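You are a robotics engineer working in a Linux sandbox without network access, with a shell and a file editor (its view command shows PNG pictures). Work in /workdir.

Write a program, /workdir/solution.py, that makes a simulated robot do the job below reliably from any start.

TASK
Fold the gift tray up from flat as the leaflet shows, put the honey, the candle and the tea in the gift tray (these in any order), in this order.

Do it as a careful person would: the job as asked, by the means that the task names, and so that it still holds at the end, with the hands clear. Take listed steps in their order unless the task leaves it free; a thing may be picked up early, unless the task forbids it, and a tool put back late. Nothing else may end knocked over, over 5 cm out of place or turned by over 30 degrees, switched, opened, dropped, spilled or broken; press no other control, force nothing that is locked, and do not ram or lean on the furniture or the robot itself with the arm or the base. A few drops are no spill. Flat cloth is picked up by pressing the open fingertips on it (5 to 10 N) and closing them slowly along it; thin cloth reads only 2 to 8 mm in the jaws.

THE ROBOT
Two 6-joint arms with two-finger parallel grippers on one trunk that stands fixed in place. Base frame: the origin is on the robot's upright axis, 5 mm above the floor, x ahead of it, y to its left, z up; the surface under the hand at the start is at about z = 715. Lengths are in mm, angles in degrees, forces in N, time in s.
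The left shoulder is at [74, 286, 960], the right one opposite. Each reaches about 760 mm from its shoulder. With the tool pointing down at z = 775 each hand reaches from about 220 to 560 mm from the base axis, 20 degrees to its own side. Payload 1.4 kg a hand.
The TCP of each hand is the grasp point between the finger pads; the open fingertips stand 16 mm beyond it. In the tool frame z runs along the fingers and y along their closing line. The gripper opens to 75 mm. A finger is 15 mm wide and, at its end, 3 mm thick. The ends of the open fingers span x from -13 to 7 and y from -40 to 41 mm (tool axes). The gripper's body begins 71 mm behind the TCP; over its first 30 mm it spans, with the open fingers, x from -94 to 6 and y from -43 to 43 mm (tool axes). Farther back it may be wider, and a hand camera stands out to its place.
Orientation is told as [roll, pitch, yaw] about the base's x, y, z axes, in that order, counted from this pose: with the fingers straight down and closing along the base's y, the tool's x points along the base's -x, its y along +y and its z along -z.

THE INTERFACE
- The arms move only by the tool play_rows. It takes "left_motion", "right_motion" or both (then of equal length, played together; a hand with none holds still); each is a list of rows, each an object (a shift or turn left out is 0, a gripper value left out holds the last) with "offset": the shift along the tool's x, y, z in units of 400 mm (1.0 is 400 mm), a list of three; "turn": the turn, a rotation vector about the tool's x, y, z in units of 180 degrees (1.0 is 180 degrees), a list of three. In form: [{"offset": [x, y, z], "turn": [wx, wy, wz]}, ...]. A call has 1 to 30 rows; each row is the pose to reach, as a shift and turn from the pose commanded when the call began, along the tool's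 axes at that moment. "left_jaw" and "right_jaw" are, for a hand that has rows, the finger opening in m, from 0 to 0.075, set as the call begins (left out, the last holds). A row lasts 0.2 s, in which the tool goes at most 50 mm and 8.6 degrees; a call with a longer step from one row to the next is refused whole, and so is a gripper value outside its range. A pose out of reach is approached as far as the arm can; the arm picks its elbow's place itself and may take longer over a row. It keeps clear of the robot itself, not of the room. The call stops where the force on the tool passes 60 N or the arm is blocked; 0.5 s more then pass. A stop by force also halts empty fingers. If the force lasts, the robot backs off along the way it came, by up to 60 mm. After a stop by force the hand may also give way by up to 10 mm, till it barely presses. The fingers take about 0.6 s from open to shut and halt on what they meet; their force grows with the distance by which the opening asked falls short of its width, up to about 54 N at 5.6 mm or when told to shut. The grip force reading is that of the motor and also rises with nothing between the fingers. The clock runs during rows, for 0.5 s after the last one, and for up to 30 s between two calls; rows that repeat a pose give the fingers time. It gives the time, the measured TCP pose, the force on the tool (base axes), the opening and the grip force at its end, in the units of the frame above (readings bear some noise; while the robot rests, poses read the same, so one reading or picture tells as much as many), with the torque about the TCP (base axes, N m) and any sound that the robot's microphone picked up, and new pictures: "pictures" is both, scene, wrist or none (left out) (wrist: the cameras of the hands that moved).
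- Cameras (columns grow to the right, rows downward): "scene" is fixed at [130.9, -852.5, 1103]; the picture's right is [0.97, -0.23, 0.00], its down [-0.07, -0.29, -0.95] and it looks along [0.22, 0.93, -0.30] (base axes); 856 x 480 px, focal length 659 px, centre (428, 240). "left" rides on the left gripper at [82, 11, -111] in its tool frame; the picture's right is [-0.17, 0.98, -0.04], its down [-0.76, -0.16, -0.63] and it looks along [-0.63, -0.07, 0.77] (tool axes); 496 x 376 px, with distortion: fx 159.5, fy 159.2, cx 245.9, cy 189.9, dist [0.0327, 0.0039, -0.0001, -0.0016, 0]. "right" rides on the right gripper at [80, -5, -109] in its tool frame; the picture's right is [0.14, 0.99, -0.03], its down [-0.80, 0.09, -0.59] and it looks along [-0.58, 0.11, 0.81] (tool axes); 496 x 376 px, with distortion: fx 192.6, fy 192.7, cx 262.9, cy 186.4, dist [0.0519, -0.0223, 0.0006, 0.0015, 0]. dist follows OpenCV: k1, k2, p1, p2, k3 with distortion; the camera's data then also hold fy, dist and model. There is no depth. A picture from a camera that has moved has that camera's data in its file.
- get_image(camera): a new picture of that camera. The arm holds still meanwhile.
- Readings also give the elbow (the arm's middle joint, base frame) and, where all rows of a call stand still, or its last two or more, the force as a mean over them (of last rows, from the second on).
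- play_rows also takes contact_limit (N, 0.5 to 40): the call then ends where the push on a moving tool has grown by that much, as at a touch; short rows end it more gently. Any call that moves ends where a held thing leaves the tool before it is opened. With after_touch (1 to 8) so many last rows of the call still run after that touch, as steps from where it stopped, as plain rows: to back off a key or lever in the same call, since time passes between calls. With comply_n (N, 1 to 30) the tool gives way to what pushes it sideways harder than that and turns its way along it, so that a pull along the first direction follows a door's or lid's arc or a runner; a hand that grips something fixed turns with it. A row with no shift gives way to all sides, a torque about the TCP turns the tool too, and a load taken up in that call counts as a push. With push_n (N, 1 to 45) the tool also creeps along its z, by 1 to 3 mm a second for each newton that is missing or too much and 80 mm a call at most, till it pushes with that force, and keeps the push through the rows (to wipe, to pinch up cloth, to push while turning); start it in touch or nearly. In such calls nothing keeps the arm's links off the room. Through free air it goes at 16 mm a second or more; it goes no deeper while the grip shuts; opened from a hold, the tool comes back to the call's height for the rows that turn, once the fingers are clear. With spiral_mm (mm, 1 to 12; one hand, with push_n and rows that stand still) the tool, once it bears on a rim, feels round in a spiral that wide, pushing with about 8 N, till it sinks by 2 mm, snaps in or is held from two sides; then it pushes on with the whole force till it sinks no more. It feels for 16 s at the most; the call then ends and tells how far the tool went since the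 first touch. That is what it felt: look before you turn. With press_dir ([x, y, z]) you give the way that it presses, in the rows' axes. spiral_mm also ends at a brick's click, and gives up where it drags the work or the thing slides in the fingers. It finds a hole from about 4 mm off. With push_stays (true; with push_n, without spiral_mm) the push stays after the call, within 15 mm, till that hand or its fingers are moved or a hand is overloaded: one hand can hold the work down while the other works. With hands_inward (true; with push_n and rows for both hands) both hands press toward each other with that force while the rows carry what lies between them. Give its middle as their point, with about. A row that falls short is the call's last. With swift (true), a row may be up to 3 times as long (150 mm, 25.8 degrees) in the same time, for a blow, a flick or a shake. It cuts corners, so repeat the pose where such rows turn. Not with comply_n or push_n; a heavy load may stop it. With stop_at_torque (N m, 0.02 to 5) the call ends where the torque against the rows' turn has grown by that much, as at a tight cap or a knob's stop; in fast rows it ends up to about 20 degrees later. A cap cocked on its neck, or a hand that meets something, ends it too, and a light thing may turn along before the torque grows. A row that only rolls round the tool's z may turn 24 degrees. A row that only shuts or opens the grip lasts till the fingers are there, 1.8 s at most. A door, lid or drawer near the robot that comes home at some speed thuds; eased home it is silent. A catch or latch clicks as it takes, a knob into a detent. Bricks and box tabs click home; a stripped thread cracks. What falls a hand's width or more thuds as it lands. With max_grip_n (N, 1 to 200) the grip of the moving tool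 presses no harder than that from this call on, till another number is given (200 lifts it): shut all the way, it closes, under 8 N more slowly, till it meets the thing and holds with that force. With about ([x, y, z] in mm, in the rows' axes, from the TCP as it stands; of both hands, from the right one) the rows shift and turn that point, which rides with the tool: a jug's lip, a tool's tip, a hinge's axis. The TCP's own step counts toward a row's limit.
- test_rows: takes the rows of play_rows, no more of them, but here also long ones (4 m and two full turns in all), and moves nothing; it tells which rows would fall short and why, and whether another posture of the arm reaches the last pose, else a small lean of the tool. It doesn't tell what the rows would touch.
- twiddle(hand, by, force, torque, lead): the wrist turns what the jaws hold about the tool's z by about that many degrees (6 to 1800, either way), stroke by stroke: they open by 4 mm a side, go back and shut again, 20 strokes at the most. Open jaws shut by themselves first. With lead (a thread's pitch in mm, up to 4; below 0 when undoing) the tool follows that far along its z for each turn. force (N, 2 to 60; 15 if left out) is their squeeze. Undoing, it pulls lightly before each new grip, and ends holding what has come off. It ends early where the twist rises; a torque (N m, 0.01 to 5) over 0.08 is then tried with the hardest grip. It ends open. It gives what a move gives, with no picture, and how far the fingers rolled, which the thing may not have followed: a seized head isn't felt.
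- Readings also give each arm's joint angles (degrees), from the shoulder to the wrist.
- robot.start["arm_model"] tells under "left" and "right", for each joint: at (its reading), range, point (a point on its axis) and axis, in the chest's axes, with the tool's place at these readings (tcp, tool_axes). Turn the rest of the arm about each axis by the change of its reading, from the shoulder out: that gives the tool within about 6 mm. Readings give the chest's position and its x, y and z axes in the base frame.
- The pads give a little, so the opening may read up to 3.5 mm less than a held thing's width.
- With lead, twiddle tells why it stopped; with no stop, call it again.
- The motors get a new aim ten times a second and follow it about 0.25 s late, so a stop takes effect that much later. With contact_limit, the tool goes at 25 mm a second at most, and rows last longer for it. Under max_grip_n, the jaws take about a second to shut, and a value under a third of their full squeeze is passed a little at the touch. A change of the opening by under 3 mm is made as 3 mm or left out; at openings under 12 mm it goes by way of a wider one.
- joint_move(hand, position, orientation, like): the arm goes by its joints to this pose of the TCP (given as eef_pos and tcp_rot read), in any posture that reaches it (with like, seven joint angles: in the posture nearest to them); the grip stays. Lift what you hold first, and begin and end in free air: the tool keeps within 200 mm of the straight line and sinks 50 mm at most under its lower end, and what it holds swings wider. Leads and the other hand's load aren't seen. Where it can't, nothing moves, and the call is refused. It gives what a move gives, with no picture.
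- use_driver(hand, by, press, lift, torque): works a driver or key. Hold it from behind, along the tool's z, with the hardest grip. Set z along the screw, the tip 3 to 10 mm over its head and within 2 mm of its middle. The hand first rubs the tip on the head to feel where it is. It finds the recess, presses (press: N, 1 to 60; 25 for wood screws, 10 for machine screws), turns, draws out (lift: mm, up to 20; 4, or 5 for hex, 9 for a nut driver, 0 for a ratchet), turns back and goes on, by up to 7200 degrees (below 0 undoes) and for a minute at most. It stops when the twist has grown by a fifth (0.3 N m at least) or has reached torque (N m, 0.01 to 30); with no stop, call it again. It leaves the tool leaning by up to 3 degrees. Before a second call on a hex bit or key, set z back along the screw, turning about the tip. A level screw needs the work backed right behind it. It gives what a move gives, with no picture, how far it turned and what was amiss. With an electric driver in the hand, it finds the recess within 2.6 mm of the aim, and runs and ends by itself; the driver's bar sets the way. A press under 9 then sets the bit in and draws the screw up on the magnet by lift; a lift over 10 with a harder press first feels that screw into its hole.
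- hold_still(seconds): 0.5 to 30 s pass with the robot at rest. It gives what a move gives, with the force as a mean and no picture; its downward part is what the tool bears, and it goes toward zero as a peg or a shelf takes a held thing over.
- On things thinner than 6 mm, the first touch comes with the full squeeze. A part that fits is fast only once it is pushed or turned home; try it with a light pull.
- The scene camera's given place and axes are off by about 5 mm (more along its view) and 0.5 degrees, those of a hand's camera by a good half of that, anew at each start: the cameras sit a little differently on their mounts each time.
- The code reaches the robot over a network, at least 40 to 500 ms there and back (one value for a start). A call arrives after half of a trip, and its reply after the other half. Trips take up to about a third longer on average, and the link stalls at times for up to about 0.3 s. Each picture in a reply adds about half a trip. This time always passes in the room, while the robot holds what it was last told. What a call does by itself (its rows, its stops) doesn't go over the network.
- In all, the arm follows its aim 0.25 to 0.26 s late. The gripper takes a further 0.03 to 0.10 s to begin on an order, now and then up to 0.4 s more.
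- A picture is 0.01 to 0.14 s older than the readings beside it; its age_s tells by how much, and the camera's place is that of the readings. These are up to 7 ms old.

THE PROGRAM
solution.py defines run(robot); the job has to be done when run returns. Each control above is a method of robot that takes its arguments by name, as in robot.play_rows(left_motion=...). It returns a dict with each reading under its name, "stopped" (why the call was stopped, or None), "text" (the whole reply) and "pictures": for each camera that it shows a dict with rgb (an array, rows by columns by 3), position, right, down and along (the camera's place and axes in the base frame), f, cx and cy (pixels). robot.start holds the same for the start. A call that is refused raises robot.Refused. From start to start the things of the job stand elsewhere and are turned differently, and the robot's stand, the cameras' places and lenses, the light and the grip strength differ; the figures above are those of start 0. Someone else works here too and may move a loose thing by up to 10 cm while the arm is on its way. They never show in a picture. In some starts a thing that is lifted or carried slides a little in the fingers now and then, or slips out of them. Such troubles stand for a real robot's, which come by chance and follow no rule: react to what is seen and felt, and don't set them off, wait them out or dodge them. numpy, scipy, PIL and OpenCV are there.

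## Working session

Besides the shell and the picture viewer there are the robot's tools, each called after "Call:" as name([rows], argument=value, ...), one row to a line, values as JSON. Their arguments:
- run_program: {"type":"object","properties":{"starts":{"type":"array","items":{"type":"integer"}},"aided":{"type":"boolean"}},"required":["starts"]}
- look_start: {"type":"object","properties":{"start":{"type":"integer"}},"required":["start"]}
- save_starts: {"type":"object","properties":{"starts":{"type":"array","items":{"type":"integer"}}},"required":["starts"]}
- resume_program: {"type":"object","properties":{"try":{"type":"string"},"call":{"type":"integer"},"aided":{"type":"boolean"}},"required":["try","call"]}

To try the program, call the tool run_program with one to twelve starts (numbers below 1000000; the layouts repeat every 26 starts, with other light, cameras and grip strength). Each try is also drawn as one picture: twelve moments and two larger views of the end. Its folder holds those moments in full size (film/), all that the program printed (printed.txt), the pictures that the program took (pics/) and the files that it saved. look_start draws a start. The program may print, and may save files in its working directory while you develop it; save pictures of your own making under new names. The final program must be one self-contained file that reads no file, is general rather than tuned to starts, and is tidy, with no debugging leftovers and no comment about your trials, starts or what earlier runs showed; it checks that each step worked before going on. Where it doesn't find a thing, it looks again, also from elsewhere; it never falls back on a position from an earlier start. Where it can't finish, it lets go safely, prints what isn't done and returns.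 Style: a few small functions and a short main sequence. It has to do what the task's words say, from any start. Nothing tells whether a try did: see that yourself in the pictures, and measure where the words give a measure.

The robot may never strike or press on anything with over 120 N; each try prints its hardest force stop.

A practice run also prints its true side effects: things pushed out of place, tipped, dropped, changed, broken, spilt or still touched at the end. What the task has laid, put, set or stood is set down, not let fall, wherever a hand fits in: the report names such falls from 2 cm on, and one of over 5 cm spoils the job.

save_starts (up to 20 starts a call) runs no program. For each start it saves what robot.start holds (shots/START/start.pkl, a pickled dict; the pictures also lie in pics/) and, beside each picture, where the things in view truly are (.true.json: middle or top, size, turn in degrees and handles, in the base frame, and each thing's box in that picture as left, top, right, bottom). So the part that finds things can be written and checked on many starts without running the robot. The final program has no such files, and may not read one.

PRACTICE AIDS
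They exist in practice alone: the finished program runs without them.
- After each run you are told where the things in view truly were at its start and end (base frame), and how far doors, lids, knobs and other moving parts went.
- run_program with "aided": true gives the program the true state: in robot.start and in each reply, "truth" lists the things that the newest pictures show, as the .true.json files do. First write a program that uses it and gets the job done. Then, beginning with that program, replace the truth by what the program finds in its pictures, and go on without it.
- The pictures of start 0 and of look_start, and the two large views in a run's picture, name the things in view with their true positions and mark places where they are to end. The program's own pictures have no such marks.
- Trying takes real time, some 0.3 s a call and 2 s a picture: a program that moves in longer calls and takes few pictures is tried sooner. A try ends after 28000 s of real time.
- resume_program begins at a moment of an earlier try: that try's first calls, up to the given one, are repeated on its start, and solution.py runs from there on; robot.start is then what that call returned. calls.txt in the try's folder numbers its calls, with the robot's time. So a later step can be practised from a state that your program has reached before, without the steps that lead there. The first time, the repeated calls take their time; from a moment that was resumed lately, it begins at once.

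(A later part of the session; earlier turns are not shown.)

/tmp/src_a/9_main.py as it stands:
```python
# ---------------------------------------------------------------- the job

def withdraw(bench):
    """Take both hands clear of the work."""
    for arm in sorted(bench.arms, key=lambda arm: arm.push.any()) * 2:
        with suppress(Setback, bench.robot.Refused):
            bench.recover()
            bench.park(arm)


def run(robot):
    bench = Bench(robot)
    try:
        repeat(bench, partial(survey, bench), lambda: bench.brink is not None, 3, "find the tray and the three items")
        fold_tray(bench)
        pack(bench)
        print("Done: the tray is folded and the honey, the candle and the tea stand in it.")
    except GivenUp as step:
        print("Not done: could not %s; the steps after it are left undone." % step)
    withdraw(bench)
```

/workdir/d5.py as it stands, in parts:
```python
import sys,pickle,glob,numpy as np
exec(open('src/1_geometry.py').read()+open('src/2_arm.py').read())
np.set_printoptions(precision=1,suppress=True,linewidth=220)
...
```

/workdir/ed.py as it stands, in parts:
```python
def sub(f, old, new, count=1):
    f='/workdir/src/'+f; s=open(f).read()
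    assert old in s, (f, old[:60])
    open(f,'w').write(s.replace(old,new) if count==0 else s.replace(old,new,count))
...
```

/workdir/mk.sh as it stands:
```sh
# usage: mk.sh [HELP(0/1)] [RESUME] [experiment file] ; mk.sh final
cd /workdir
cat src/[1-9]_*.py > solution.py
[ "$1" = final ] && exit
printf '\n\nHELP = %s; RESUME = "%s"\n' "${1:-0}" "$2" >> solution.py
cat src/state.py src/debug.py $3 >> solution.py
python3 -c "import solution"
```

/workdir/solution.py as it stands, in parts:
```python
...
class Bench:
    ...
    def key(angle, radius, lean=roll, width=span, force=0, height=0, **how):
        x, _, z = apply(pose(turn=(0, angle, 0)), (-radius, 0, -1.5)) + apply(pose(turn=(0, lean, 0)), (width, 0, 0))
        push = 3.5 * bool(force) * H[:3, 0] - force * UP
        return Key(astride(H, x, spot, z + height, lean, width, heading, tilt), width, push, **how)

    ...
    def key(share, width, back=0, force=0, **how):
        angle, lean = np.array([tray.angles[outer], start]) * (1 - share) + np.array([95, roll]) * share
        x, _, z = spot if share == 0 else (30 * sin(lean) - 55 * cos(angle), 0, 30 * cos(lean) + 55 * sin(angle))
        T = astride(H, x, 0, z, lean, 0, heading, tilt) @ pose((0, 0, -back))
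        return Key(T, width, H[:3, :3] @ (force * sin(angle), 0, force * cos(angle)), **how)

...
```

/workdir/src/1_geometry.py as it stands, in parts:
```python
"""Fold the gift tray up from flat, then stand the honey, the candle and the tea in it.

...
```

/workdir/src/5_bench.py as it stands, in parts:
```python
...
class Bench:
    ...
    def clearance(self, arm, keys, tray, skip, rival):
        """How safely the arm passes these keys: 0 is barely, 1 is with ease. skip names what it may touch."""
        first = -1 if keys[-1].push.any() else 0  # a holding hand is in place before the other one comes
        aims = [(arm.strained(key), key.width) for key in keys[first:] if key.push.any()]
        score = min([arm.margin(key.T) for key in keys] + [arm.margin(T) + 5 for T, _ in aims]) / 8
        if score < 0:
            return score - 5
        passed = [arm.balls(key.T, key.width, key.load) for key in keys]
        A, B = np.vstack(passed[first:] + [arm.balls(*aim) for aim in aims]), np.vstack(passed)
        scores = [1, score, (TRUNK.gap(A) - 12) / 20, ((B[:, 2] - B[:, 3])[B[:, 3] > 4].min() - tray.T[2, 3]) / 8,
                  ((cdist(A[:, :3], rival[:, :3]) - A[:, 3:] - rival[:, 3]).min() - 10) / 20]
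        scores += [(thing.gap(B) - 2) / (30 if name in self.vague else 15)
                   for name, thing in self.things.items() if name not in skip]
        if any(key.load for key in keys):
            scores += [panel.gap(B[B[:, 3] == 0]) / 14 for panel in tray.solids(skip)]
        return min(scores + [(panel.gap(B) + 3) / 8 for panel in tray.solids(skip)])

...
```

```bash
cd /workdir && cat src/6_strokes.py src/7_fold.py
```

```text
# ---------------------------------------------------------------- strokes

def astride(H, x, y, z, roll, width, heading, tilt):
    """The hand closing across the crease H, its inner fingertip at (x, y, z), rolled inwards about the crease."""
    return H @ pose((x, y, z), (0, roll, 0)) @ hand((-width / 2, 0, abs(tilt) / 10), heading, (0, tilt))


def land(T, width, force, height=90, aside=(0, 0, 0)):
    """Come down on T, from a little aside, and bear on it."""
    above = pose(aside) @ T
    return [Key(raised(above, height), width), Key(raised(above, 40), width, rest=0, speed=80),
            Key(raised(above, 9), width, rest=0, speed=80), Key(raised(T, 7), width, exact=True),
            Key(raised(T, -2), width, speed=25), Key(raised(T, -2), width, -4 * UP),
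            Key(raised(T, -2), width, -force * UP, rest=2)]


def hold_stroke(spot, tray):
    """Bear on the base at one end and brace it against the hand that works at the other."""
    keys = land(tray.T @ spot, 0, 32)
    return keys + [Key(keys[-1].T, 0, keys[-1].push[:3] - 3 * np.sign(spot[1, 3]) * tray.T[:3, 1])]


def drag_stroke(route, spot, heading, tilt, tray):
    """Bear on the base and drag the tray along the route; this shifts it but cannot turn it."""
    grip, way = hand((0, spot, 3), heading, (tilt, 0)), (route[-1] - tray.T)[:3, 3]
    slide = [Key(T @ grip, 0, 1.8 * way / norm(way) - 7 * UP, rest=0) for T in route]
    return land(tray.T @ grip, 0, 6) + slide + [Key(slide[-1].T, rest=3), Key(raised(slide[-1].T, 90), speed=100)]


def wall_stroke(name, spot, heading, tilt, roll, tray):
    """Pin the base with one finger, press the wall's edge with the other and roll the wall up with the hand.

    A flat wall needs a firm grip; the base is then pinned close to the crease, which catches the finger if it slides.
    """
    H, angle, length = tray.hinge(name), tray.angles[name], 53.5
    out, up, flat = length * cos(angle), length * sin(angle), angle < 10
    inset, force = 2.5 if flat else min(50, 72 - out), 32
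    shut = dict(jaw=max(13, inset * cos(roll) + 3 - inset * sin(roll) * np.tan(np.radians(75 - roll))),
                grip=34 if flat else 12)

    def at(a, width, z=-0.5):
        return astride(H, inset, spot, z, a, width, heading, tilt)

    def pinned(a, width, share=1, **how):
        """share moves the load from the outer finger (-1) to the inner one (1)."""
        moment = force * width * cos(a) / 2 - np.interp(width, (20, 70), (250, 60))
        return Key(at(a, width), width, np.r_[-force * UP, H[:3, 1] * share * moment], speed=18, **how)

    def span(a):
        rise = np.clip((up + inset * sin(a)) / length, 0, 0.75)
        return min(out + inset, length * np.sqrt(1 - rise ** 2) + inset * cos(a))

    if flat:
        keys = land(at(-3, 63, 1.5), 63, force, 80) + [pinned(-3, 54, -0.2)]
    else:
        keys = land(at(-3, 75, 1.5), 75, force, 80, H[:3, 0] * min(0, 62 - out - inset))
    keys += [pinned(-3, span(0), 0.7, rest=3, **shut), pinned(1, span(0), rest=3 * flat, **shut)]
    keys += [pinned(a, span(a), rest=8 * (a == roll), **shut) for a in range(8, roll + 1, 8)]
    keys += [Key(at(a, 75), 75, -10 * UP, rest=a == 0) for a in (roll, roll / 2, 0)]
    return keys + [Key(keys[-1].T, 75), Key(raised(keys[-1].T, 80), 75, speed=100)]


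def crease_stroke(name, spot, heading, tilt, roll, tray):
    """Press a wall far over with one finger, till the other meets the base, so that it springs back to upright."""
    H, span = tray.hinge(name), 13.5 / sin(roll)

    def key(angle, radius, lean=roll, width=span, force=0, height=0, **how):
        x, _, z = apply(pose(turn=(0, angle, 0)), (-radius, 0, -1.5)) + apply(pose(turn=(0, lean, 0)), (width, 0, 0))
        push = 3.5 * bool(force) * H[:3, 0] - force * UP
        return Key(astride(H, x, spot, z + height, lean, width, heading, tilt), width, push, **how)

    come = [key(40, 50, 0, 65, height=58), key(40, 50, 0, 65), key(80, 35, 12)]
    press = [key(105, 36, force=1), key(118, 39, force=4), key(130, 40, force=8), key(142, 40, force=15),
             key(155, 40, force=32, rest=20, speed=18), key(150, 40, force=8), key(120, 38)]
    return come + press + come[::-1]


def grip_stroke(name, route, spot, heading, tilt, tray):
    """Take a standing wall by its faces and move the tray along the route with it."""
    def at(T, angle, radius=37):
        wall = T @ PANELS[name].hinge @ pose(turn=(0, angle, 0))
        return wall @ pose((-radius, spot, 0), (0, -90, 0)) @ hand((0, 0, 0), heading, (0, tilt))

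    angle, shut = min(90, tray.angles[name] + 5), dict(jaw=0, grip=18)
    first, last = at(tray.T, angle), at(route[-1], angle)
    keys = [Key(at(tray.T, angle, 100), 45), Key(first, 45, exact=True), Key(first, 3, rest=3, **shut)]
    keys += [Key(at(T, angle), 3, rest=0, **shut) for T in route] + [Key(last, 3, **shut)]
    return keys + [Key(last, 50), Key(raised(last, -8), 30), Key(raised(last, 32), 30), Key(raised(last, 32), rest=2)]


def ear_stroke(name, heading, swivel, lean, tray):
    """Sweep an ear far round its crease with the shut fingers, so that it springs back to square."""
    H, angle, up = tray.hinge(name), tray.angles[name], np.sign(PANELS[name].corners[0, 1])
    low = fingers(0)[fingers(0)[:, 2] > -30]

    def at(a, off=0):
        s = (a + 25) / 181
        T = tray.T @ hand((0, 0, 0), heading + up * swivel * s, lean + 12 * s * (H[:3, 2] @ tray.T[:3, :2]))
        E = H @ pose(turn=(0, a, 0))
        bulge = (low[:, :3] @ T[:3, :3].T @ E[:3, 2] + low[:, 3]).max()
        T[:3, 3] = apply(E, (-48, up * np.interp(a, (0, 65, 90, 150), (12, 26, 24, 14)), -1.5 - off - bulge))
        return T

    keys = [Key(raised(at(angle, 10), 70)), Key(at(angle, 10))]
    keys += [Key(at(a), rest=10 * (a == 156)) for a in np.linspace(angle, 156, 9)]
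    return keys + [Key(at(115), rest=0), Key(at(78)), Key(raised(at(78), 65))]


def nudge_stroke(outer, spot, heading, tilt, roll, tray):
    """Slide the shut fingers along the table against the far edge of a flat end flap and curl it up by friction."""
    H, flat = tray.hinge(outer), tray.bent(dict.fromkeys(family(outer), 0))

    def at(a, off=0, z=0):
        E = flat.bent(dict(zip(family(outer), a * np.array([0.2, 0.4, 0.4])))).frame(family(outer)[-1])
        edge = apply(inv(H) @ E, (-52.2 - off, 0, 0))
        return astride(H, edge[0], spot, edge[2] + z, min(roll, 24 - a / 2.5), 5, heading, tilt)

    def push(a):
        """Hard and flat at first, so that the edge does not slip off the finger."""
        return (H @ pose(turn=(0, a * min(1, a / 36), 0)))[:3, :3] @ (max(8, 14 - a / 6), 0, 0.8 + a / 30)

    keys = [Key(at(0, 7, 90)), Key(at(0, 7, 45), rest=0), Key(at(0, 7, 6), exact=True),
            Key(at(0, 7, -2), push=-3 * UP, speed=25), Key(at(0, 0, -2), push=H[:3, :3] @ (13, 0, -3), rest=2)]
    keys += [Key(at(a), push=push(a), rest=7 * (a == 84), speed=25 if a < 30 else 40) for a in range(12, 85, 12)]
    return keys + [Key(at(84, 25)), Key(at(0, 30, 110), rest=3)]


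def hoist_stroke(outer, heading, tilt, roll, tray):
    """Take the upright far half of an end flap by its faces and draw the near half up with it."""
    H, start = tray.hinge(outer), np.clip(tray.curl(outer) - 90, -25, roll)
    spot = apply(inv(H) @ tray.frame(family(outer)[-1]), (-26, 0, 0))

    def key(share, width, back=0, force=0, **how):
        angle, lean = np.array([tray.angles[outer], start]) * (1 - share) + np.array([95, roll]) * share
        x, _, z = spot if share == 0 else (30 * sin(lean) - 55 * cos(angle), 0, 30 * cos(lean) + 55 * sin(angle))
        T = astride(H, x, 0, z, lean, 0, heading, tilt) @ pose((0, 0, -back))
        return Key(T, width, H[:3, :3] @ (force * sin(angle), 0, force * cos(angle)), **how)

    keys = [key(0, 45, 60), key(0, 45, exact=True), key(0, 3, rest=3, jaw=0, grip=18)]
    keys += [key(share, 3, 0, 3, rest=8 * (share == 1), jaw=0, grip=18) for share in (0.2, 0.4, 0.6, 0.8, 1)]
    return keys + [key(0.55, 3, jaw=0, grip=18), key(0.55, 45), key(0.55, 45, 45)]


def prop_stroke(name, spot, heading, tilt, tray):
    """Pin the base with one finger and with the other draw a wall that has come to lean outwards back to upright."""
    def at(width, force=0, height=0, **how):
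        T = astride(tray.hinge(name), 18, spot, 1.5 + height, 9, width, heading, tilt)
        return Key(T, width, -force * UP, **how)

    keys = land(at(62).T, 62, 10, 80) + [at(width, 10, -2) for width in (52, 42, 34)]
    return keys + [at(25, 10, -2, jaw=22, grip=4, rest=3), at(36, 10, -2), at(36), at(50, height=10), at(50, height=80)]


def end_keys(H, heading, tilt, rows, wrings, grip):
    """Keys astride an end, from rows (x, z, roll, width, inward push, downward push); in wrings the jaws are shut.

    Rolling the shut jaws inwards draws the inner wall down, till its tabs snap into their slots.
    """
    def key(x, z, roll, width=0, inward=0, down=0, **how):
        T = astride(H, x, 0, z, roll, width, heading, tilt)
        return Key(T, width, inward * H[:3, 0] - down * UP, exact=z == 4, **how)

    keys = [key(*row) for row in rows]
    for i, wring in enumerate(wrings):
        keys += [key(*row, jaw=0, grip=grip, rest=2, spare=i > 0) for row in wring]
        keys += [key(15, wring[-1][1] + 1, 6, 28, spare=i > 0)]
    return keys + [key(41, 15, 0, 75), key(41, 90, 0, 75)]


def end_stroke(outer, heading, tilt, lean, tray):
    """Scoop a lifted end flap up and over the ears, tuck it down inside and wring it."""
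    scoop = [(-122, 85, -12), (-122, 45, -12), (-122, 4, -12), (-102, 5, -20), (-82, 26, -lean),
             (-60, 12, -lean, 0, 2.5, 0.5), (-52, 28, -lean, 0, 2.2, 1.2), (-36, 46, -28, 15, 0.9, 1.2)]
    over = [(-24, 63, -28, 45), (-10, 75, -28, 45), (8, 78, -28, 45), (24, 70, -24, 45), (33, 56, -20, 45)]
    tuck = [(37, 40, -12, 46), (36, 20, 0, 42), (25, 12, 0, 28), (27, 10, 16, 39)]
    wring = [(23, 11, 16, 34), (18, 12, 8, 25), (10, 13, 0, 12), (9, 12, 8, 15, 0, 5), (9, 12, 14, 20, 0, 9),
             (9, 12, 18, 23, 0, 10), (9, 12, 18, 23)]
    return end_keys(tray.hinge(outer), heading, tilt, scoop + over + tuck, [wring, wring[2:]], 28)


def force_stroke(outer, heading, tilt, lean, roll, height, tray):
    """Raise an end that has sprung open again, press its stiff top crease down and wring it hard near the top."""
    scoop = [(-100, 85, -12), (-100, 45, -12), (-100, 4, -12), (-72, 6, -lean), (-50, 6, -lean), (-42, 20, -45),
             (-31, 34, -50)]
    over = [(-13, 55, -50, 55), (4, 76, -50, 55), (28, 74, -44, 48), (29, 66, -50, 48, 4)]
    press = [(20, 50, -50, width, 11, down) for width, down in ((27, 6), (27, 20), (27, 35), (21, 35), (21, 12))]
    tuck = [(21, 54, -50, 36, 3), (24, 42, -25, 29, 2), (19, height, 0, 27)]
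    wring = [(9, height, a, 10 + a / 3, 0, 0.9 * a) for a in np.linspace(0, roll, 5)] + [(9, height, roll, 16, 0, 9)]
    return end_keys(tray.hinge(outer), heading, tilt, scoop + over + press + tuck, [wring], 200)


def seat_stroke(outer, heading, tilt, tray):
    """Press on the top of a shut end, so that its tabs go right home."""
    T = tray.hinge(outer) @ hand((6, 0, 56), heading, (0, tilt))
    return land(T, 0, 27, 60) + [Key(raised(T, -2), push=-27 * UP, rest=8), Key(T), Key(raised(T, 60))]


# ---------------------------------------------------------------- plans: lists of (clearance, arm, stroke)

TILTS = (0, 10, -10, 20, -20)
SPOTS = (0, 35, -35, 70, -70)


def plan_wall(bench, name, tray):
    variants = product(bench.arms, SPOTS, (90, -90), TILTS[:1 if tray.angles[name] < 5 else 5], (40, 32))
    options = [(abs(spot) / 600 + abs(tilt) / 50 - roll / 30, arm,
                partial(wall_stroke, name, spot, heading, tilt, roll)) for arm, spot, heading, tilt, roll in variants]
    return [bench.choose(options, tray, family(name))]


def with_holder(bench, arm, options, tray, skip, swing=()):
    """Have the other arm hold the base down at its own end, clear of the working arm and of the balls in swing."""
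    holder = bench.other(arm)
    places = product(((0, 0), (0, -12), (20, -24), (-25, 0)), ((62, 0), (62, 12), (55, 24)), range(-90, 61, 30))
    spots = [hand((x, y * holder.side, 3 + np.hypot(back, lean) / 7), heading * holder.side, (back, lean * holder.side))
             for (x, back), (y, lean), heading in places]
    holds = [(2 * norm(T[:2, 2]) + abs(apply(T, (-22, 0, -55))[0]) / 80 - 0.6 * holder.bears_on(tray.T @ T),
              holder, partial(hold_stroke, T)) for T in spots]
    spot = min(spots, key=lambda T: apply(T, (-45, 0, -180)) @ (0.3, -holder.side, 0))  # the one most out of the way
    for _ in range(2):
        job = bench.choose(options, tray, skip, holder.balls(tray.T @ spot, 0))
        swept = [arm.balls(key.T, key.width) for key in job[2](tray)]
        hold = bench.choose(holds, tray, (), np.vstack([*swept, *swing]))
        spot = hold[2].args[0]
        if job[0] > 0.7:
            break
    return [hold, job]


def plan_crease(bench, name, tray):
    def plan(arm):
        own = arm.side * PANELS[name].hinge[1, 1]
        options = [(spot / 300 + abs(tilt) / 50 - roll / 60, arm,
                    partial(crease_stroke, name, own * spot, heading, tilt, roll))
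                   for spot, heading, tilt, roll in product((45, 65, 85), (90, -90), TILTS, (22, 16))]
        return with_holder(bench, arm, options, tray, family(name), swing)

    edge = np.linspace((-53.5, -100, 0), (-53.5, 100, 0), 21)
    swing = [(*p, -8) for a in range(95, 156, 12) for p in apply(tray.bent({name: a}).frame(name), edge)]
    return max(map(plan, bench.arms), key=ease)


def plan_ear(bench, name, tray):
    end, wall, _ = name.split()
    arm, sense = bench.arms[end == "right"], np.sign(PANELS[name].corners[0, 1])
    leans = [(0, 0)] + [(size, way) for size in (12, 24) for way in range(0, 360, 45)]
    options = []
    for heading, swivel, (size, way) in product(arm.side * np.arange(0, 136, 15), (0, 45), leans):
        angles = np.array([0, 30, 156, 156])
        askew = heading + sense * (swivel * angles / 156 - angles) - (0 if wall == "front" else 180)
        leading = np.maximum(0, cos(askew) - 0.15).sum()  # the fingers' sloping side should trail
        options.append((size / 100 + swivel / 600 + leading / 4, arm,
                        partial(ear_stroke, name, heading, swivel, size * np.array([cos(way), sin(way)]))))
    return with_holder(bench, arm, options, tray, [name])


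def plan_nudge(bench, outer, tray):
    arm = bench.arms["right" in outer]
    options = [(abs(spot) / 200 + abs(tilt) / 25 - roll / 20, arm,
                partial(nudge_stroke, outer, spot, heading, tilt, roll))
               for spot, heading, tilt, roll in product((0, 10, -10), (90, -90), TILTS, (8, 0))]
    return with_holder(bench, arm, options, tray, family(outer))


def plan_hoist(bench, outer, tray):
    arm = bench.arms["right" in outer]
    options = [(abs(tilt) / 50 - roll / 60, arm, partial(hoist_stroke, outer, heading, tilt, roll))
               for heading, tilt, roll in product((90, -90), TILTS, (20, 10, 0))]
    return with_holder(bench, arm, options, tray, family(outer))


def plan_prop(bench, name, tray):
    options = [(abs(tilt) / 50 + abs(spot) / 300, arm, partial(prop_stroke, name, spot, heading, tilt))
               for arm, spot, heading, tilt in product(bench.arms, SPOTS[:3], (90, -90), TILTS)]
    return [bench.choose(options, tray, [name])]


def plan_end(bench, outer, tray):
    arm, variants = bench.arms["right" in outer], list(product((90, -90), TILTS, (42, 35, 28)))
    if tray.curl(outer) < 68 and tray.angles[outer] < 20:
        options = [(abs(tilt) / 50 - lean / 40, arm, partial(end_stroke, outer, heading, tilt, lean))
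                   for heading, tilt, lean in variants]
    else:
        height = (39, 43, 36, 46)[sum(stroke.func is force_stroke for _, stroke in bench.failed) % 4]
        options = [(abs(tilt) / 50 - lean / 40 - roll / 16, arm,
                    partial(force_stroke, outer, heading, tilt, lean, roll, height))
                   for (heading, tilt, lean), roll in product(variants, (24, 18))]
    return with_holder(bench, arm, options, tray, [name for name in PANELS if arm.name in name])


def plan_seat(bench, outer, tray):
    options = [(abs(tilt) / 50 + abs(turn) / 100, arm, partial(seat_stroke, outer, heading + turn, tilt))
               for arm, heading, turn, tilt in product(bench.arms, (0, 180), (0, 25, -25), TILTS[:3])]
    return [bench.choose(options, tray, PANELS)]


def plan_move(bench, route, tray):
    """Move the tray by a standing wall, or else by dragging it."""
    if tray.standing():
        options = [(abs(spot) / 600 + abs(tilt) / 70, arm, partial(grip_stroke, wall, route, spot, heading, tilt))
                   for wall, arm, spot, heading, tilt in product(tray.standing(), bench.arms, SPOTS, (90, -90), TILTS)]
        return [bench.choose(options, tray, PANELS)]
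    options = [(abs(spot) / 200 + abs(tilt) / 60, arm, partial(drag_stroke, route, spot, heading, tilt))
               for arm, spot, heading, tilt in product(bench.arms, (0, 40, -40), range(-90, 91, 30), (0, -15, -30))]
    return [bench.choose(options, tray)]


def ease(plan):
    return min(clearance for clearance, _, _ in plan)


def awkwardness(T):
    """How far a pose of the tray is from the one that both arms reach best."""
    return norm(((T[0, 3] - 385) / 40, T[1, 3] / 150, bearing(T[:3, 0]) / 14))


def routes(bench):
    """Ways to unlike poses on which the tray touches nothing and stays on the table, the handiest first."""
    tray = bench.tray
    rim, body = (apply(inv(tray.T), tray.rim(names)) for names in (PANELS, WALLS))

    def room(T):
        balls = np.c_[apply(T, rim * (1, 1, 0.4)), np.zeros(len(rim))]
        on_table = (apply(T, body) @ bench.brink[:3]).min() + bench.brink[3]
        return np.array([thing.gap(balls) for thing in bench.things.values()] + [on_table + 18])

    moves = sorted(product((-15, 0, 15), (-20, 0, 20), (-6, 0, 6) if tray.standing() else (0,)), key=np.count_nonzero)
    found, seen = [((0, 0, 0), [tray.T], np.minimum(room(tray.T) - 2, 18))], {(0, 0, 0)}
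    for (x, y, a), route, needed in found:
        for cell in [(x + dx, y + dy, a + da) for dx, dy, da in moves]:
            if cell not in seen and abs(cell[0]) <= 135 and abs(cell[1]) <= 180 and abs(cell[2]) <= 54:
                seen.add(cell)
                T = pose((*cell[:2], 0)) @ tray.T @ pose(turn=(0, 0, cell[2]))
                gaps = room(T)
                if (gaps >= needed).all():
                    found.append((cell, route + [T], np.maximum(needed, np.minimum(gaps - 4, 12))))
    given = []
    for cell, route, _ in sorted(found, key=lambda f: awkwardness(f[1][-1]) + norm(f[0][:2]) / 150):
        if all((np.abs(np.subtract(cell, other)) > (20, 25, 7)).any() for other in given):
            given.append(cell)
            yield route


# ---------------------------------------------------------------- folding

def make(bench, arm, stroke):
    """Go to a stroke's start, look at the tray from there and make the stroke."""
    planned = bench.tray.T
    bench.release(arm)
    bench.travel(arm, stroke(bench.tray)[0])
    track(bench, arm)
    if steps(planned, bench.tray.T, 22, 7) > 1:
        raise Setback("the tray has moved")
    keys = stroke(bench.tray)
    bench.failed.append((arm, stroke))
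    arm.follow(keys)
    bench.failed.pop()
    for _ in range(3):
        if arm.width > 1 and not keys[-1].width:  # the card clings to a pad: set it down again
            arm.follow(keys[-5:])


def perform(bench, plan, worked=None):
    """Carry out a plan, the other hand holding the tray or at rest, and look at the result."""
    if ease(plan) < 0:
        raise Setback("there is no room for the hands")
    _, arm, stroke = plan[-1]
    other, bench.unseen, before = bench.other(arm), (arm, worked), bench.tray.curl(worked)
    if len(plan) == 1:
        bench.park(other)
    elif not other.bears_on(plan[0][2](bench.tray)[-1].T):
        bench.park(arm)
        make(bench, other, plan[0][2])
    make(bench, arm, stroke)
    (track if stroke.func in (nudge_stroke, prop_stroke) else inspect)(bench, arm, worked)
    bench.unseen = None
    if worked and bench.tray.curl(worked) < before + 4:
        bench.failed.append((arm, stroke))


def take_stock(bench):
    """Free the hands after a stop, and see what a stroke that broke off has done."""
    bench.recover()
    if bench.unseen:
        (arm, worked), bench.unseen = bench.unseen, None
        bench.park(arm)
        bench.park(bench.other(arm))
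        inspect(bench, arm, worked)


def centre(bench):
    """Move the tray to where both arms reach it best."""
    for route in islice(routes(bench), 4):
        if awkwardness(route[-1]) < awkwardness(bench.tray.T) - 0.6:
            plan = plan_move(bench, route, bench.tray)
            if ease(plan) > 0.2:
                return perform(bench, plan)


def plan_room(bench, planner, now):
    """A move of the tray after which a plan comes out with more ease than now, or None."""
    best, choice = max(0, now + 0.15), None
    for route in islice(routes(bench), 80 if now < 0 else 25):
        score = ease(planner(bench.tray.moved(route[-1])))
        if score > best:
            move = plan_move(bench, route, bench.tray)
            if ease(move) > 0:
                best, choice = score, move
        if best > 0.55:
            break
    return choice


def work(bench, planner, name):
    """Work on a panel, moving the tray first if the hands lack room."""
    planner = partial(planner, bench, name)
    plan = planner(bench.tray)
    move = plan_room(bench, planner, ease(plan)) if ease(plan) < TIGHT else None
    if move:
        perform(bench, move)
        plan = planner(bench.tray)
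    perform(bench, plan, name)


def repeat(bench, step, done, tries, what):
    """Do step until done() tells that it has worked."""
    for _ in range(tries):
        try:
            take_stock(bench)
            if done():
                return
            step()
        except (Setback, bench.robot.Refused) as trouble:
            print("Trying again to %s: %s" % (what, trouble))
    if not done():
        raise GivenUp(what)


def attempt(bench, step, *args):
    """Try a step that helps, but that the job can do without."""
    for _ in range(2):
        with suppress(Setback, bench.robot.Refused):
            take_stock(bench)
            return step(bench, *args)


def fold(bench, planner, name, wanted, least, tries):
    """Work on a panel till it stays at the angle wanted; with each try a little less will do, down to least."""
    demands = iter(np.linspace(wanted, least, tries + 1))
    repeat(bench, partial(work, bench, planner, name), lambda: bench.tray.angles[name] >= next(demands), tries,
           "fold the " + name)


def open_ends(bench):
    """An end is shut once its two tabs have clicked and it stays upright."""
    for outer, tabs in bench.tabs.items():
        if bench.tray.angles[outer] < 72:
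            bench.tabs[outer] = 0
        elif tabs >= 2:
            bench.tray = bench.tray.bent({name: 90 for name in PANELS if name.startswith(outer.split()[0])})
    return [outer for outer, tabs in bench.tabs.items() if tabs < 2]


def close_end(bench, turns):
    """Lift an end flap and roll it over. The ends take turns, since a shut end holds the walls up for the other."""
    def lifted():
        return bench.tray.rim(family(outer))[:, 2].max() > bench.tray.T[2, 3] + 17

    def clicks():
        return sum(arm.clicks for arm in bench.arms)

    outer = next(outer for outer in turns if outer in open_ends(bench))
    for wall in WALLS if len(open_ends(bench)) == 2 else ():  # the ears of a leaning wall stand in the flap's way
        plan = plan_prop(bench, wall, bench.tray)
        if ease(plan) > 0:
            perform(bench, plan)
    if not lifted():
        work(bench, plan_nudge, outer)
    if bench.tray.angles[outer] < 15 and bench.tray.curl(outer) > 68:
        work(bench, plan_hoist, outer)
    if lifted():
        before = clicks()
        try:
            work(bench, plan_end, outer)
            if clicks() < before + 2 and bench.tray.angles[outer] > 72:
                work(bench, plan_seat, outer)
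            bench.tabs[outer] += 0.7  # staying upright after three rounds counts as much as the two clicks
        finally:
            bench.tabs[outer] += clicks() - before


def seat_end(bench, outer):
    perform(bench, plan_seat(bench, outer, bench.tray))


def fold_tray(bench):
    """As the leaflet shows: the long walls up, their ears in, each end flap up, over and down into its slots."""
    for wall in sorted(WALLS, key=lambda wall: -ease(plan_wall(bench, wall, bench.tray))):
        fold(bench, plan_wall, wall, 56, 52, 12)
        attempt(bench, centre)
    for wall in WALLS:
        fold(bench, plan_crease, wall, 87, 78, 5)
    for ear in (name for name in PANELS if "ear" in name):
        fold(bench, plan_ear, ear, 70, 60, 5)
    turns = cycle(list(bench.tabs))
    repeat(bench, partial(close_end, bench, turns), lambda: not open_ends(bench), 14, "close both ends")
    bench.tray = bench.tray.bent(dict.fromkeys(PANELS, 90))
    attempt(bench, centre)
    for outer in bench.tabs:
        attempt(bench, seat_end, outer)
```

```bash
cd /workdir && cat > /tmp/e1.py <<'EOF'
from ed import *
sub('9_main.py','and the tea stand in it.','and the tea are in it.')
sub('1_geometry.py','then stand the honey','then put the honey')
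sub('5_bench.py','''        if any(key.load for key in keys):
''','''        if any(key.load for key in keys):  # a load, whose balls have no radius, tips if it so much as grazes a rim
''')
EOF
PYTHONPATH=. python3 /tmp/e1.py; sh mk.sh final; awk 'length>120' solution.py; python3 -c "import solution"; python3 -m pyflakes solution.py 2>&1 | head; grep -n "truth\|open(\|pickle" solution.py; wc -l solution.py; rm -rf src_bak_0330; cp -r src src_bak_0330
```

```text
python3.13: No module named pyflakes
1717 solution.py
```

Call:
run_program(starts=[61,62,63,64,65,66,67,68,69,70])

```text
start 61: the program ran to its end; ended at 1116 s after 656 calls; force stops 0; side effects: none; picture: runs/123_start61/film.png
truly, at the start (base frame, mm): gift tray middle [353.0, 17.0, 718.0], turned -99.0 degrees; honey middle [322.0, 348.0, 748.0], turned -45.0 degrees; gift tray inside top [357.0, 16.0, 719.0], turned -99.0 degrees; candle middle [386.0, -283.0, 753.0], turned -118.0 degrees; tea middle [491.0, -239.0, 755.0], turned 45.0 degrees; gift tray right inner wall middle [324.0, -170.0, 718.0], turned to 0.0 degrees (shut 90.0, open 0.0); gift tray right wall top middle [328.0, -141.0, 718.0], turned to 0.0 degrees (shut 90.0, open 0.0); gift tray right outer wall middle [333.0, -112.0, 718.0], turned to 0.0 degrees (shut 90.0, open 0.0); gift tray left front ear middle [283.0, 159.0, 718.0], turned to 0.0 degrees (shut 90.0, open 0.0); gift tray right back ear middle [424.0, -125.0, 718.0], turned to 0.0 degrees (shut 90.0, open 0.0); gift tray left outer wall middle [373.0, 145.0, 718.0], turned to 0.0 degrees (shut 90.0, open 0.0); gift tray left wall top middle [378.0, 175.0, 718.0], turned to 0.0 degrees (shut 90.0, open 0.0); gift tray front wall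 middle [261.0, 31.0, 718.0], turned to 0.0 degrees (shut 90.0, open 0.0); gift tray left inner wall middle [383.0, 204.0, 718.0], turned to 0.0 degrees (shut 90.0, open 0.0); gift tray right front ear middle [242.0, -97.0, 718.0], turned to 0.0 degrees (shut 90.0, open 0.0); gift tray left back ear middle [464.0, 131.0, 718.0], turned to 0.0 degrees (shut 90.0, open 0.0)
truly, at the end (base frame, mm): gift tray middle [384.0, 36.0, 718.0], turned -89.0 degrees; honey middle [355.0, 94.0, 751.0], turned -55.0 degrees; gift tray inside top [388.0, 36.0, 719.0], turned -89.0 degrees; candle middle [358.0, -22.0, 756.0], turned 37.0 degrees; tea middle [405.0, 34.0, 758.0], turned 2.0 degrees; gift tray left wall top middle [383.0, 136.0, 771.0], turned to 90.3 degrees (shut 90.0, open 0.0); gift tray left front ear middle [346.0, 135.0, 743.0], turned to 89.6 degrees (shut 90.0, open 0.0); gift tray left outer wall middle [383.0, 139.0, 745.0], turned to 89.5 degrees (shut 90.0, open 0.0); gift tray left inner wall middle [383.0, 132.0, 745.0], turned to 89.0 degrees (shut 90.0, open 0.0); gift tray right wall top middle [386.0, -65.0, 771.0], turned to 93.7 degrees (shut 90.0, open 0.0); gift tray right front ear middle [349.0, -65.0, 743.0], turned to 89.6 degrees (shut 90.0, open 0.0); gift tray right outer wall middle [386.0, -68.0, 745.0], turned to 89.5 degrees (shut 90.0, open 0.0); gift tray right inner wall middle [386.0, -61.0, 744.0], turned to 85.6 degrees (shut 90.0, open 0.0); gift tray front wall middle [318.0, 35.0, 745.0], turned to 89.5 degrees (shut 90.0, open 0.0); gift tray back wall middle [451.0, 37.0, 745.0], turned to 89.4 degrees (shut 90.0, open 0.0)
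truly, parts that move: gift tray right inner wall turns from 90 (shut) to 0 (open) degrees: 0 at the start, 0 to 114.3 on the way, 85.6 at the end; gift tray right wall top turns from 90 (shut) to 0 (open) degrees: 0 at the start, 0 to 99.9 on the way, 93.7 at the end; gift tray right outer wall turns from 90 (shut) to 0 (open) degrees: 0 at the start, 0 to 90.5 on the way, 89.5 at the end; gift tray left front ear turns from 90 (shut) to 0 (open) degrees: 0 at the start, -60.1 to 153.6 on the way, 89.6 at the end; gift tray right back ear turns from 90 (shut) to 0 (open) degrees: 0 at the start, -50.8 to 160.7 on the way, 89.6 at the end; gift tray left outer wall turns from 90 (shut) to 0 (open) degrees: 0 at the start, 0 to 90.6 on the way, 89.5 at the end; gift tray left wall top turns from 90 (shut) to 0 (open) degrees: 0 at the start, 0 to 99.6 on the way, 90.3 at the end; gift tray front wall turns from 90 (shut) to 0 (open) degrees: 0 at the start, 0 to 155.2 on the way, 89.5 at the end
Done: the tray is folded and the honey, the candle and the tea are in it.

start 62: the program ran to its end; ended at 1285 s after 699 calls; force stops 0; side effects: none; picture: runs/123_start62/film.png
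truly, at the start (base frame, mm): gift tray middle [332.0, 169.0, 719.0], turned 119.0 degrees; honey middle [367.0, 403.0, 749.0], turned -28.0 degrees; gift tray inside top [328.0, 167.0, 721.0], turned 119.0 degrees; candle middle [495.0, -35.0, 755.0], turned -43.0 degrees; tea middle [479.0, -173.0, 756.0], turned -7.0 degrees; gift tray right outer wall middle [269.0, 283.0, 719.0], turned to 0.0 degrees (shut 90.0, open 0.0); gift tray right wall top middle [255.0, 309.0, 719.0], turned to 0.0 degrees (shut 90.0, open 0.0); gift tray right front ear middle [350.0, 326.0, 719.0], turned to 0.0 degrees (shut 90.0, open 0.0); gift tray right inner wall middle [241.0, 335.0, 719.0], turned to 0.0 degrees (shut 90.0, open 0.0); gift tray right back ear middle [189.0, 238.0, 719.0], turned to 0.0 degrees (shut 90.0, open 0.0); gift tray front wall middle [413.0, 214.0, 719.0], turned to 0.0 degrees (shut 90.0, open 0.0); gift tray back wall middle [250.0, 124.0, 719.0], turned to 0.0 degrees (shut 90.0, open 0.0); gift tray left outer wall middle [395.0, 55.0, 719.0], turned to 0.0 degrees (shut 90.0, open 0.0); gift tray left front ear middle [475.0, 100.0, 719.0], turned to 0.0 degrees (shut 90.0, open 0.0); gift tray left back ear middle [314.0, 11.0, 719.0], turned to 0.0 degrees (shut 90.0, open 0.0); leaflet middle [604.0, 269.0, 837.0], turned -75.0 degrees
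truly, at the end (base frame, mm): gift tray middle [366.0, -12.0, 719.0], turned 85.0 degrees; honey middle [334.0, -62.0, 752.0], turned -91.0 degrees; gift tray inside top [362.0, -11.0, 721.0], turned 85.0 degrees; candle middle [341.0, 51.0, 758.0], turned -150.0 degrees; tea middle [386.0, -15.0, 759.0], turned 70.0 degrees; gift tray left wall top middle [357.0, -112.0, 772.0], turned to 92.5 degrees (shut 90.0, open 0.0); gift tray right wall top middle [375.0, 88.0, 772.0], turned to 92.3 degrees (shut 90.0, open 0.0); gift tray left outer wall middle [357.0, -115.0, 746.0], turned to 89.5 degrees (shut 90.0, open 0.0); gift tray left inner wall middle [357.0, -108.0, 746.0], turned to 86.7 degrees (shut 90.0, open 0.0); gift tray right outer wall middle [375.0, 91.0, 746.0], turned to 89.5 degrees (shut 90.0, open 0.0); gift tray right inner wall middle [375.0, 84.0, 746.0], turned to 86.9 degrees (shut 90.0, open 0.0); leaflet middle [604.0, 269.0, 837.0], turned -75.0 degrees; gift tray back wall middle [300.0, -6.0, 746.0], turned to 89.8 degrees (shut 90.0, open 0.0); gift tray front wall middle [433.0, -18.0, 746.0], turned to 89.4 degrees (shut 90.0, open 0.0)
truly, parts that move: gift tray right outer wall turns from 90 (shut) to 0 (open) degrees: 0 at the start, 0 to 90.5 on the way, 89.5 at the end; gift tray right wall top turns from 90 (shut) to 0 (open) degrees: 0 at the start, 0 to 99.8 on the way, 92.3 at the end; gift tray right front ear turns from 90 (shut) to 0 (open) degrees: 0 at the start, -54.8 to 151 on the way, 89.6 at the end; gift tray right inner wall turns from 90 (shut) to 0 (open) degrees: 0 at the start, 0 to 120 on the way, 86.9 at the end; gift tray right back ear turns from 90 (shut) to 0 (open) degrees: 0 at the start, -45.6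 to 151.2 on the way, 89.6 at the end; gift tray front wall turns from 90 (shut) to 0 (open) degrees: 0 at the start, 0 to 153.7 on the way, 89.4 at the end; gift tray back wall turns from 90 (shut) to 0 (open) degrees: 0 at the start, 0 to 151 on the way, 89.8 at the end; gift tray left outer wall turns from 90 (shut) to 0 (open) degrees: 0 at the start, 0 to 90.5 on the way, 89.5 at the end
Trying again to fold the back wall: stopped in row 6 (right hand): the arm was blocked (hand on something outside); the commanded pose is now the measured one
Done: the tray is folded and the honey, the candle and the tea are in it.

start 63: the program ran to its end; ended at 1198 s after 661 calls; force stops 0; side effects: none; picture: runs/123_start63/film.png
truly, at the start (base frame, mm): gift tray middle [396.0, -99.0, 726.0], turned 83.0 degrees; honey middle [519.0, 111.0, 752.0], turned -177.0 degrees; gift tray inside top [392.0, -99.0, 727.0], turned 83.0 degrees; candle middle [243.0, -296.0, 762.0], turned -177.0 degrees; tea middle [332.0, -399.0, 760.0], turned 147.0 degrees; gift tray right back ear middle [320.0, 40.0, 726.0], turned to 0.0 degrees (shut 90.0, open 0.0); gift tray left back ear middle [289.0, -217.0, 726.0], turned to 0.0 degrees (shut 90.0, open 0.0); gift tray back wall middle [303.0, -88.0, 726.0], turned to 0.0 degrees (shut 90.0, open 0.0); gift tray left inner wall middle [373.0, -287.0, 726.0], turned to 0.0 degrees (shut 90.0, open 0.0); gift tray left wall top middle [377.0, -258.0, 726.0], turned to 0.0 degrees (shut 90.0, open 0.0); gift tray right outer wall middle [411.0, 30.0, 726.0], turned to 0.0 degrees (shut 90.0, open 0.0); gift tray left outer wall middle [380.0, -228.0, 726.0], turned to 0.0 degrees (shut 90.0, open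 0.0); gift tray right wall top middle [415.0, 59.0, 726.0], turned to 0.0 degrees (shut 90.0, open 0.0); gift tray right inner wall middle [418.0, 89.0, 726.0], turned to 0.0 degrees (shut 90.0, open 0.0); gift tray left front ear middle [471.0, -239.0, 726.0], turned to 0.0 degrees (shut 90.0, open 0.0); gift tray right front ear middle [502.0, 18.0, 726.0], turned to 0.0 degrees (shut 90.0, open 0.0)
truly, at the end (base frame, mm): gift tray middle [407.0, 46.0, 726.0], turned 90.0 degrees; honey middle [430.0, 49.0, 755.0], turned -95.0 degrees; gift tray inside top [403.0, 46.0, 727.0], turned 90.0 degrees; candle middle [381.0, 99.0, 765.0], turned 110.0 degrees; tea middle [374.0, -15.0, 763.0], turned 180.0 degrees; gift tray right wall top middle [408.0, 146.0, 778.0], turned to 93.5 degrees (shut 90.0, open 0.0); gift tray right back ear middle [371.0, 146.0, 751.0], turned to 89.6 degrees (shut 90.0, open 0.0); gift tray right outer wall middle [408.0, 149.0, 752.0], turned to 89.5 degrees (shut 90.0, open 0.0); gift tray right inner wall middle [408.0, 142.0, 752.0], turned to 85.7 degrees (shut 90.0, open 0.0); gift tray back wall middle [341.0, 46.0, 752.0], turned to 89.4 degrees (shut 90.0, open 0.0); gift tray left wall top middle [407.0, -55.0, 778.0], turned to 93.5 degrees (shut 90.0, open 0.0); gift tray left back ear middle [370.0, -54.0, 751.0], turned to 89.6 degrees (shut 90.0, open 0.0); gift tray left outer wall middle [407.0, -58.0, 752.0], turned to 89.5 degrees (shut 90.0, open 0.0); gift tray left inner wall middle [407.0, -51.0, 752.0], turned to 85.8 degrees (shut 90.0, open 0.0); gift tray front wall middle [474.0, 45.0, 752.0], turned to 90.4 degrees (shut 90.0, open 0.0); leaflet middle [685.0, -176.0, 844.0], turned -99.0 degrees
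truly, parts that move: gift tray right back ear turns from 90 (shut) to 0 (open) degrees: 0 at the start, -47.9 to 156.3 on the way, 89.6 at the end; gift tray left back ear turns from 90 (shut) to 0 (open) degrees: 0 at the start, -47.9 to 151.3 on the way, 89.6 at the end; gift tray back wall turns from 90 (shut) to 0 (open) degrees: 0 at the start, 0 to 151.7 on the way, 89.4 at the end; gift tray left inner wall turns from 90 (shut) to 0 (open) degrees: 0 at the start, 0 to 118.1 on the way, 85.8 at the end; gift tray left wall top turns from 90 (shut) to 0 (open) degrees: 0 at the start, 0 to 100 on the way, 93.5 at the end; gift tray right outer wall turns from 90 (shut) to 0 (open) degrees: 0 at the start, 0 to 90.6 on the way, 89.5 at the end; gift tray left outer wall turns from 90 (shut) to 0 (open) degrees: 0 at the start, -0.1 to 90.5 on the way, 89.5 at the end; gift tray right wall top turns from 90 (shut) to 0 (open) degrees: 0 at the start, 0 to 100 on the way, 93.5 at the end
Trying again to put all three items in the tray: the honey needs another hold
Done: the tray is folded and the honey, the candle and the tea are in it.

start 64: the program ran to its end; ended at 1150 s after 668 calls; force stops 0; side effects: none; picture: runs/123_start64/film.png
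truly, at the start (base frame, mm): gift tray middle [411.0, -2.0, 712.0], turned 113.0 degrees; honey middle [524.0, 418.0, 740.0], turned 80.0 degrees; gift tray inside top [408.0, -3.0, 713.0], turned 113.0 degrees; candle middle [540.0, -333.0, 745.0], turned -15.0 degrees; tea middle [379.0, -217.0, 749.0], turned 135.0 degrees; gift tray left back ear middle [378.0, -157.0, 712.0], turned to 0.0 degrees (shut 90.0, open 0.0); gift tray right outer wall middle [360.0, 118.0, 712.0], turned to 0.0 degrees (shut 90.0, open 0.0); gift tray right back ear middle [276.0, 81.0, 712.0], turned to 0.0 degrees (shut 90.0, open 0.0); gift tray right wall top middle [348.0, 145.0, 712.0], turned to 0.0 degrees (shut 90.0, open 0.0); gift tray right inner wall middle [337.0, 172.0, 712.0], turned to 0.0 degrees (shut 90.0, open 0.0); gift tray left wall top middle [475.0, -148.0, 712.0], turned to 0.0 degrees (shut 90.0, open 0.0); gift tray left outer wall middle [463.0, -121.0, 712.0], turned to 0.0 degrees (shut 90.0, open 0.0); gift tray left inner wall middle [486.0, -175.0, 712.0], turned to 0.0 degrees (shut 90.0, open 0.0); gift tray back wall middle [326.0, -38.0, 712.0], turned to 0.0 degrees (shut 90.0, open 0.0); gift tray right front ear middle [444.0, 154.0, 712.0], turned to 0.0 degrees (shut 90.0, open 0.0); gift tray front wall middle [497.0, 35.0, 712.0], turned to 0.0 degrees (shut 90.0, open 0.0)
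truly, at the end (base frame, mm): gift tray middle [390.0, 40.0, 711.0], turned 93.0 degrees; honey middle [362.0, 94.0, 743.0], turned -17.0 degrees; gift tray inside top [386.0, 40.0, 713.0], turned 93.0 degrees; candle middle [371.0, -14.0, 748.0], turned 113.0 degrees; tea middle [406.0, 37.0, 752.0], turned -177.0 degrees; gift tray right wall top middle [385.0, 140.0, 765.0], turned to 90.2 degrees (shut 90.0, open 0.0); gift tray right outer wall middle [385.0, 144.0, 738.0], turned to 89.5 degrees (shut 90.0, open 0.0); gift tray right inner wall middle [385.0, 137.0, 738.0], turned to 89.0 degrees (shut 90.0, open 0.0); gift tray left wall top middle [395.0, -60.0, 764.0], turned to 93.6 degrees (shut 90.0, open 0.0); gift tray left back ear middle [358.0, -62.0, 737.0], turned to 89.6 degrees (shut 90.0, open 0.0); gift tray left outer wall middle [395.0, -63.0, 738.0], turned to 89.5 degrees (shut 90.0, open 0.0); gift tray back wall middle [324.0, 37.0, 738.0], turned to 89.7 degrees (shut 90.0, open 0.0); gift tray left inner wall middle [395.0, -56.0, 738.0], turned to 85.6 degrees (shut 90.0, open 0.0); gift tray front wall middle [457.0, 44.0, 738.0], turned to 89.4 degrees (shut 90.0, open 0.0)
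truly, parts that move: gift tray left back ear turns from 90 (shut) to 0 (open) degrees: 0 at the start, -58.7 to 153.4 on the way, 89.6 at the end; gift tray right outer wall turns from 90 (shut) to 0 (open) degrees: 0 at the start, 0 to 90.5 on the way, 89.5 at the end; gift tray right back ear turns from 90 (shut) to 0 (open) degrees: 0 at the start, -54.4 to 154.9 on the way, 89.6 at the end; gift tray right wall top turns from 90 (shut) to 0 (open) degrees: 0 at the start, 0 to 99.7 on the way, 90.2 at the end; gift tray right inner wall turns from 90 (shut) to 0 (open) degrees: 0 at the start, -0.2 to 120.1 on the way, 89 at the end; gift tray left wall top turns from 90 (shut) to 0 (open) degrees: 0 at the start, 0 to 100 on the way, 93.6 at the end; gift tray left outer wall turns from 90 (shut) to 0 (open) degrees: 0 at the start, 0 to 90.5 on the way, 89.5 at the end; gift tray left inner wall turns from 90 (shut) to 0 (open) degrees: 0 at the start, 0 to 119.2 on the way, 85.6 at the end
Trying again to put all three items in the tray: stopped in row 6 (right hand): the held thing left the tool; the commanded pose is now the measured one
Done: the tray is folded and the honey, the candle and the tea are in it.

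start 65: the program ran to its end; ended at 1825 s after 1112 calls; force stops 0; side effects: none; picture: runs/123_start65/film.png
truly, at the start (base frame, mm): gift tray middle [333.0, -120.0, 723.0], turned -105.0 degrees; honey middle [413.0, 233.0, 752.0], turned 98.0 degrees; gift tray inside top [337.0, -121.0, 724.0], turned -105.0 degrees; candle middle [504.0, -275.0, 755.0], turned 85.0 degrees; tea middle [456.0, -394.0, 760.0], turned -35.0 degrees; gift tray left front ear middle [277.0, 28.0, 723.0], turned to 0.0 degrees (shut 90.0, open 0.0); gift tray left outer wall middle [366.0, 6.0, 723.0], turned to 0.0 degrees (shut 90.0, open 0.0); gift tray left wall top middle [373.0, 35.0, 723.0], turned to 0.0 degrees (shut 90.0, open 0.0); gift tray left inner wall middle [381.0, 63.0, 723.0], turned to 0.0 degrees (shut 90.0, open 0.0); gift tray front wall middle [243.0, -97.0, 723.0], turned to 0.0 degrees (shut 90.0, open 0.0); gift tray right back ear middle [389.0, -269.0, 723.0], turned to 0.0 degrees (shut 90.0, open 0.0); gift tray right wall top middle [293.0, -275.0, 723.0], turned to 0.0 degrees (shut 90.0, open 0.0); gift tray right inner wall middle [285.0, -303.0, 723.0], turned to 0.0 degrees (shut 90.0, open 0.0); gift tray right outer wall middle [300.0, -246.0, 723.0], turned to 0.0 degrees (shut 90.0, open 0.0); gift tray left back ear middle [454.0, -18.0, 723.0], turned to 0.0 degrees (shut 90.0, open 0.0); gift tray right front ear middle [211.0, -222.0, 723.0], turned to 0.0 degrees (shut 90.0, open 0.0)
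truly, at the end (base frame, mm): gift tray middle [388.0, 13.0, 723.0], turned -92.0 degrees; honey middle [413.0, 233.0, 752.0], turned 98.0 degrees; gift tray inside top [392.0, 13.0, 724.0], turned -92.0 degrees; candle middle [504.0, -275.0, 755.0], turned 85.0 degrees; tea middle [456.0, -394.0, 760.0], turned -35.0 degrees; gift tray left wall top middle [391.0, 113.0, 776.0], turned to 78.7 degrees (shut 90.0, open 0.0); gift tray left front ear middle [353.0, 114.0, 749.0], turned to 89.6 degrees (shut 90.0, open 0.0); gift tray right wall top middle [384.0, -121.0, 767.0], turned to 66.9 degrees (shut 90.0, open 0.0); gift tray left outer wall middle [391.0, 117.0, 749.0], turned to 89.6 degrees (shut 90.0, open 0.0); gift tray left inner wall middle [391.0, 110.0, 751.0], turned to 100.3 degrees (shut 90.0, open 0.0); gift tray right inner wall middle [385.0, -96.0, 782.0], turned to 34.3 degrees (shut 90.0, open 0.0); gift tray right outer wall middle [385.0, -107.0, 744.0], turned to 51.9 degrees (shut 90.0, open 0.0); gift tray right front ear middle [348.0, -88.0, 749.0], turned to 86.3 degrees (shut 90.0, open 0.0); gift tray right back ear middle [423.0, -90.0, 749.0], turned to 85.8 degrees (shut 90.0, open 0.0); gift tray front wall middle [321.0, 15.0, 749.0], turned to 88.7 degrees (shut 90.0, open 0.0); gift tray back wall middle [455.0, 11.0, 749.0], turned to 88.1 degrees (shut 90.0, open 0.0)
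truly, parts that move: gift tray left front ear turns from 90 (shut) to 0 (open) degrees: 0 at the start, -36 to 152.2 on the way, 89.6 at the end; gift tray left outer wall turns from 90 (shut) to 0 (open) degrees: 0 at the start, 0 to 90.6 on the way, 89.6 at the end; gift tray left wall top turns from 90 (shut) to 0 (open) degrees: 0 at the start, -0.4 to 88.3 on the way, 78.7 at the end; gift tray left inner wall turns from 90 (shut) to 0 (open) degrees: 0 at the start, -0.3 to 111.9 on the way, 100.3 at the end; gift tray front wall turns from 90 (shut) to 0 (open) degrees: 0 at the start, 0 to 148.6 on the way, 88.7 at the end; gift tray right back ear turns from 90 (shut) to 0 (open) degrees: 0 at the start, -50.5 to 145.8 on the way, 85.8 at the end; gift tray right wall top turns from 90 (shut) to 0 (open) degrees: 0 at the start, 0 to 146 on the way, 66.9 at the end; gift tray right inner wall turns from 90 (shut) to 0 (open) degrees: 0 at the start, -3.9 to 62.5 on the way, 34.3 at the end
Trying again to fold the front wall: stopped in row 10 (right hand): the arm was blocked; the commanded pose is now the measured one
Not done: could not close both ends; the steps after it are left undone.

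start 66: the program ran to its end; ended at 1390 s after 818 calls; force stops 0; side effects: none; picture: runs/123_start66/film.png
truly, at the start (base frame, mm): gift tray middle [387.0, -151.0, 727.0], turned 85.0 degrees; honey middle [442.0, 185.0, 754.0], turned -27.0 degrees; gift tray inside top [383.0, -151.0, 729.0], turned 85.0 degrees; candle middle [536.0, -353.0, 763.0], turned 55.0 degrees; tea middle [269.0, -373.0, 766.0], turned -88.0 degrees; gift tray left inner wall middle [371.0, -340.0, 727.0], turned to 0.0 degrees (shut 90.0, open 0.0); gift tray left wall top middle [373.0, -310.0, 727.0], turned to 0.0 degrees (shut 90.0, open 0.0); gift tray left outer wall middle [376.0, -281.0, 727.0], turned to 0.0 degrees (shut 90.0, open 0.0); gift tray left front ear middle [467.0, -288.0, 727.0], turned to 0.0 degrees (shut 90.0, open 0.0); gift tray right back ear middle [306.0, -14.0, 727.0], turned to 0.0 degrees (shut 90.0, open 0.0); gift tray left back ear middle [285.0, -272.0, 727.0], turned to 0.0 degrees (shut 90.0, open 0.0); gift tray right outer wall middle [398.0, -22.0, 727.0], turned to 0.0 degrees (shut 90.0, open 0.0); gift tray right wall top middle [400.0, 8.0, 727.0], turned to 0.0 degrees (shut 90.0, open 0.0); gift tray back wall middle [294.0, -143.0, 727.0], turned to 0.0 degrees (shut 90.0, open 0.0); gift tray right inner wall middle [403.0, 37.0, 727.0], turned to 0.0 degrees (shut 90.0, open 0.0); gift tray front wall middle [480.0, -159.0, 727.0], turned to 0.0 degrees (shut 90.0, open 0.0)
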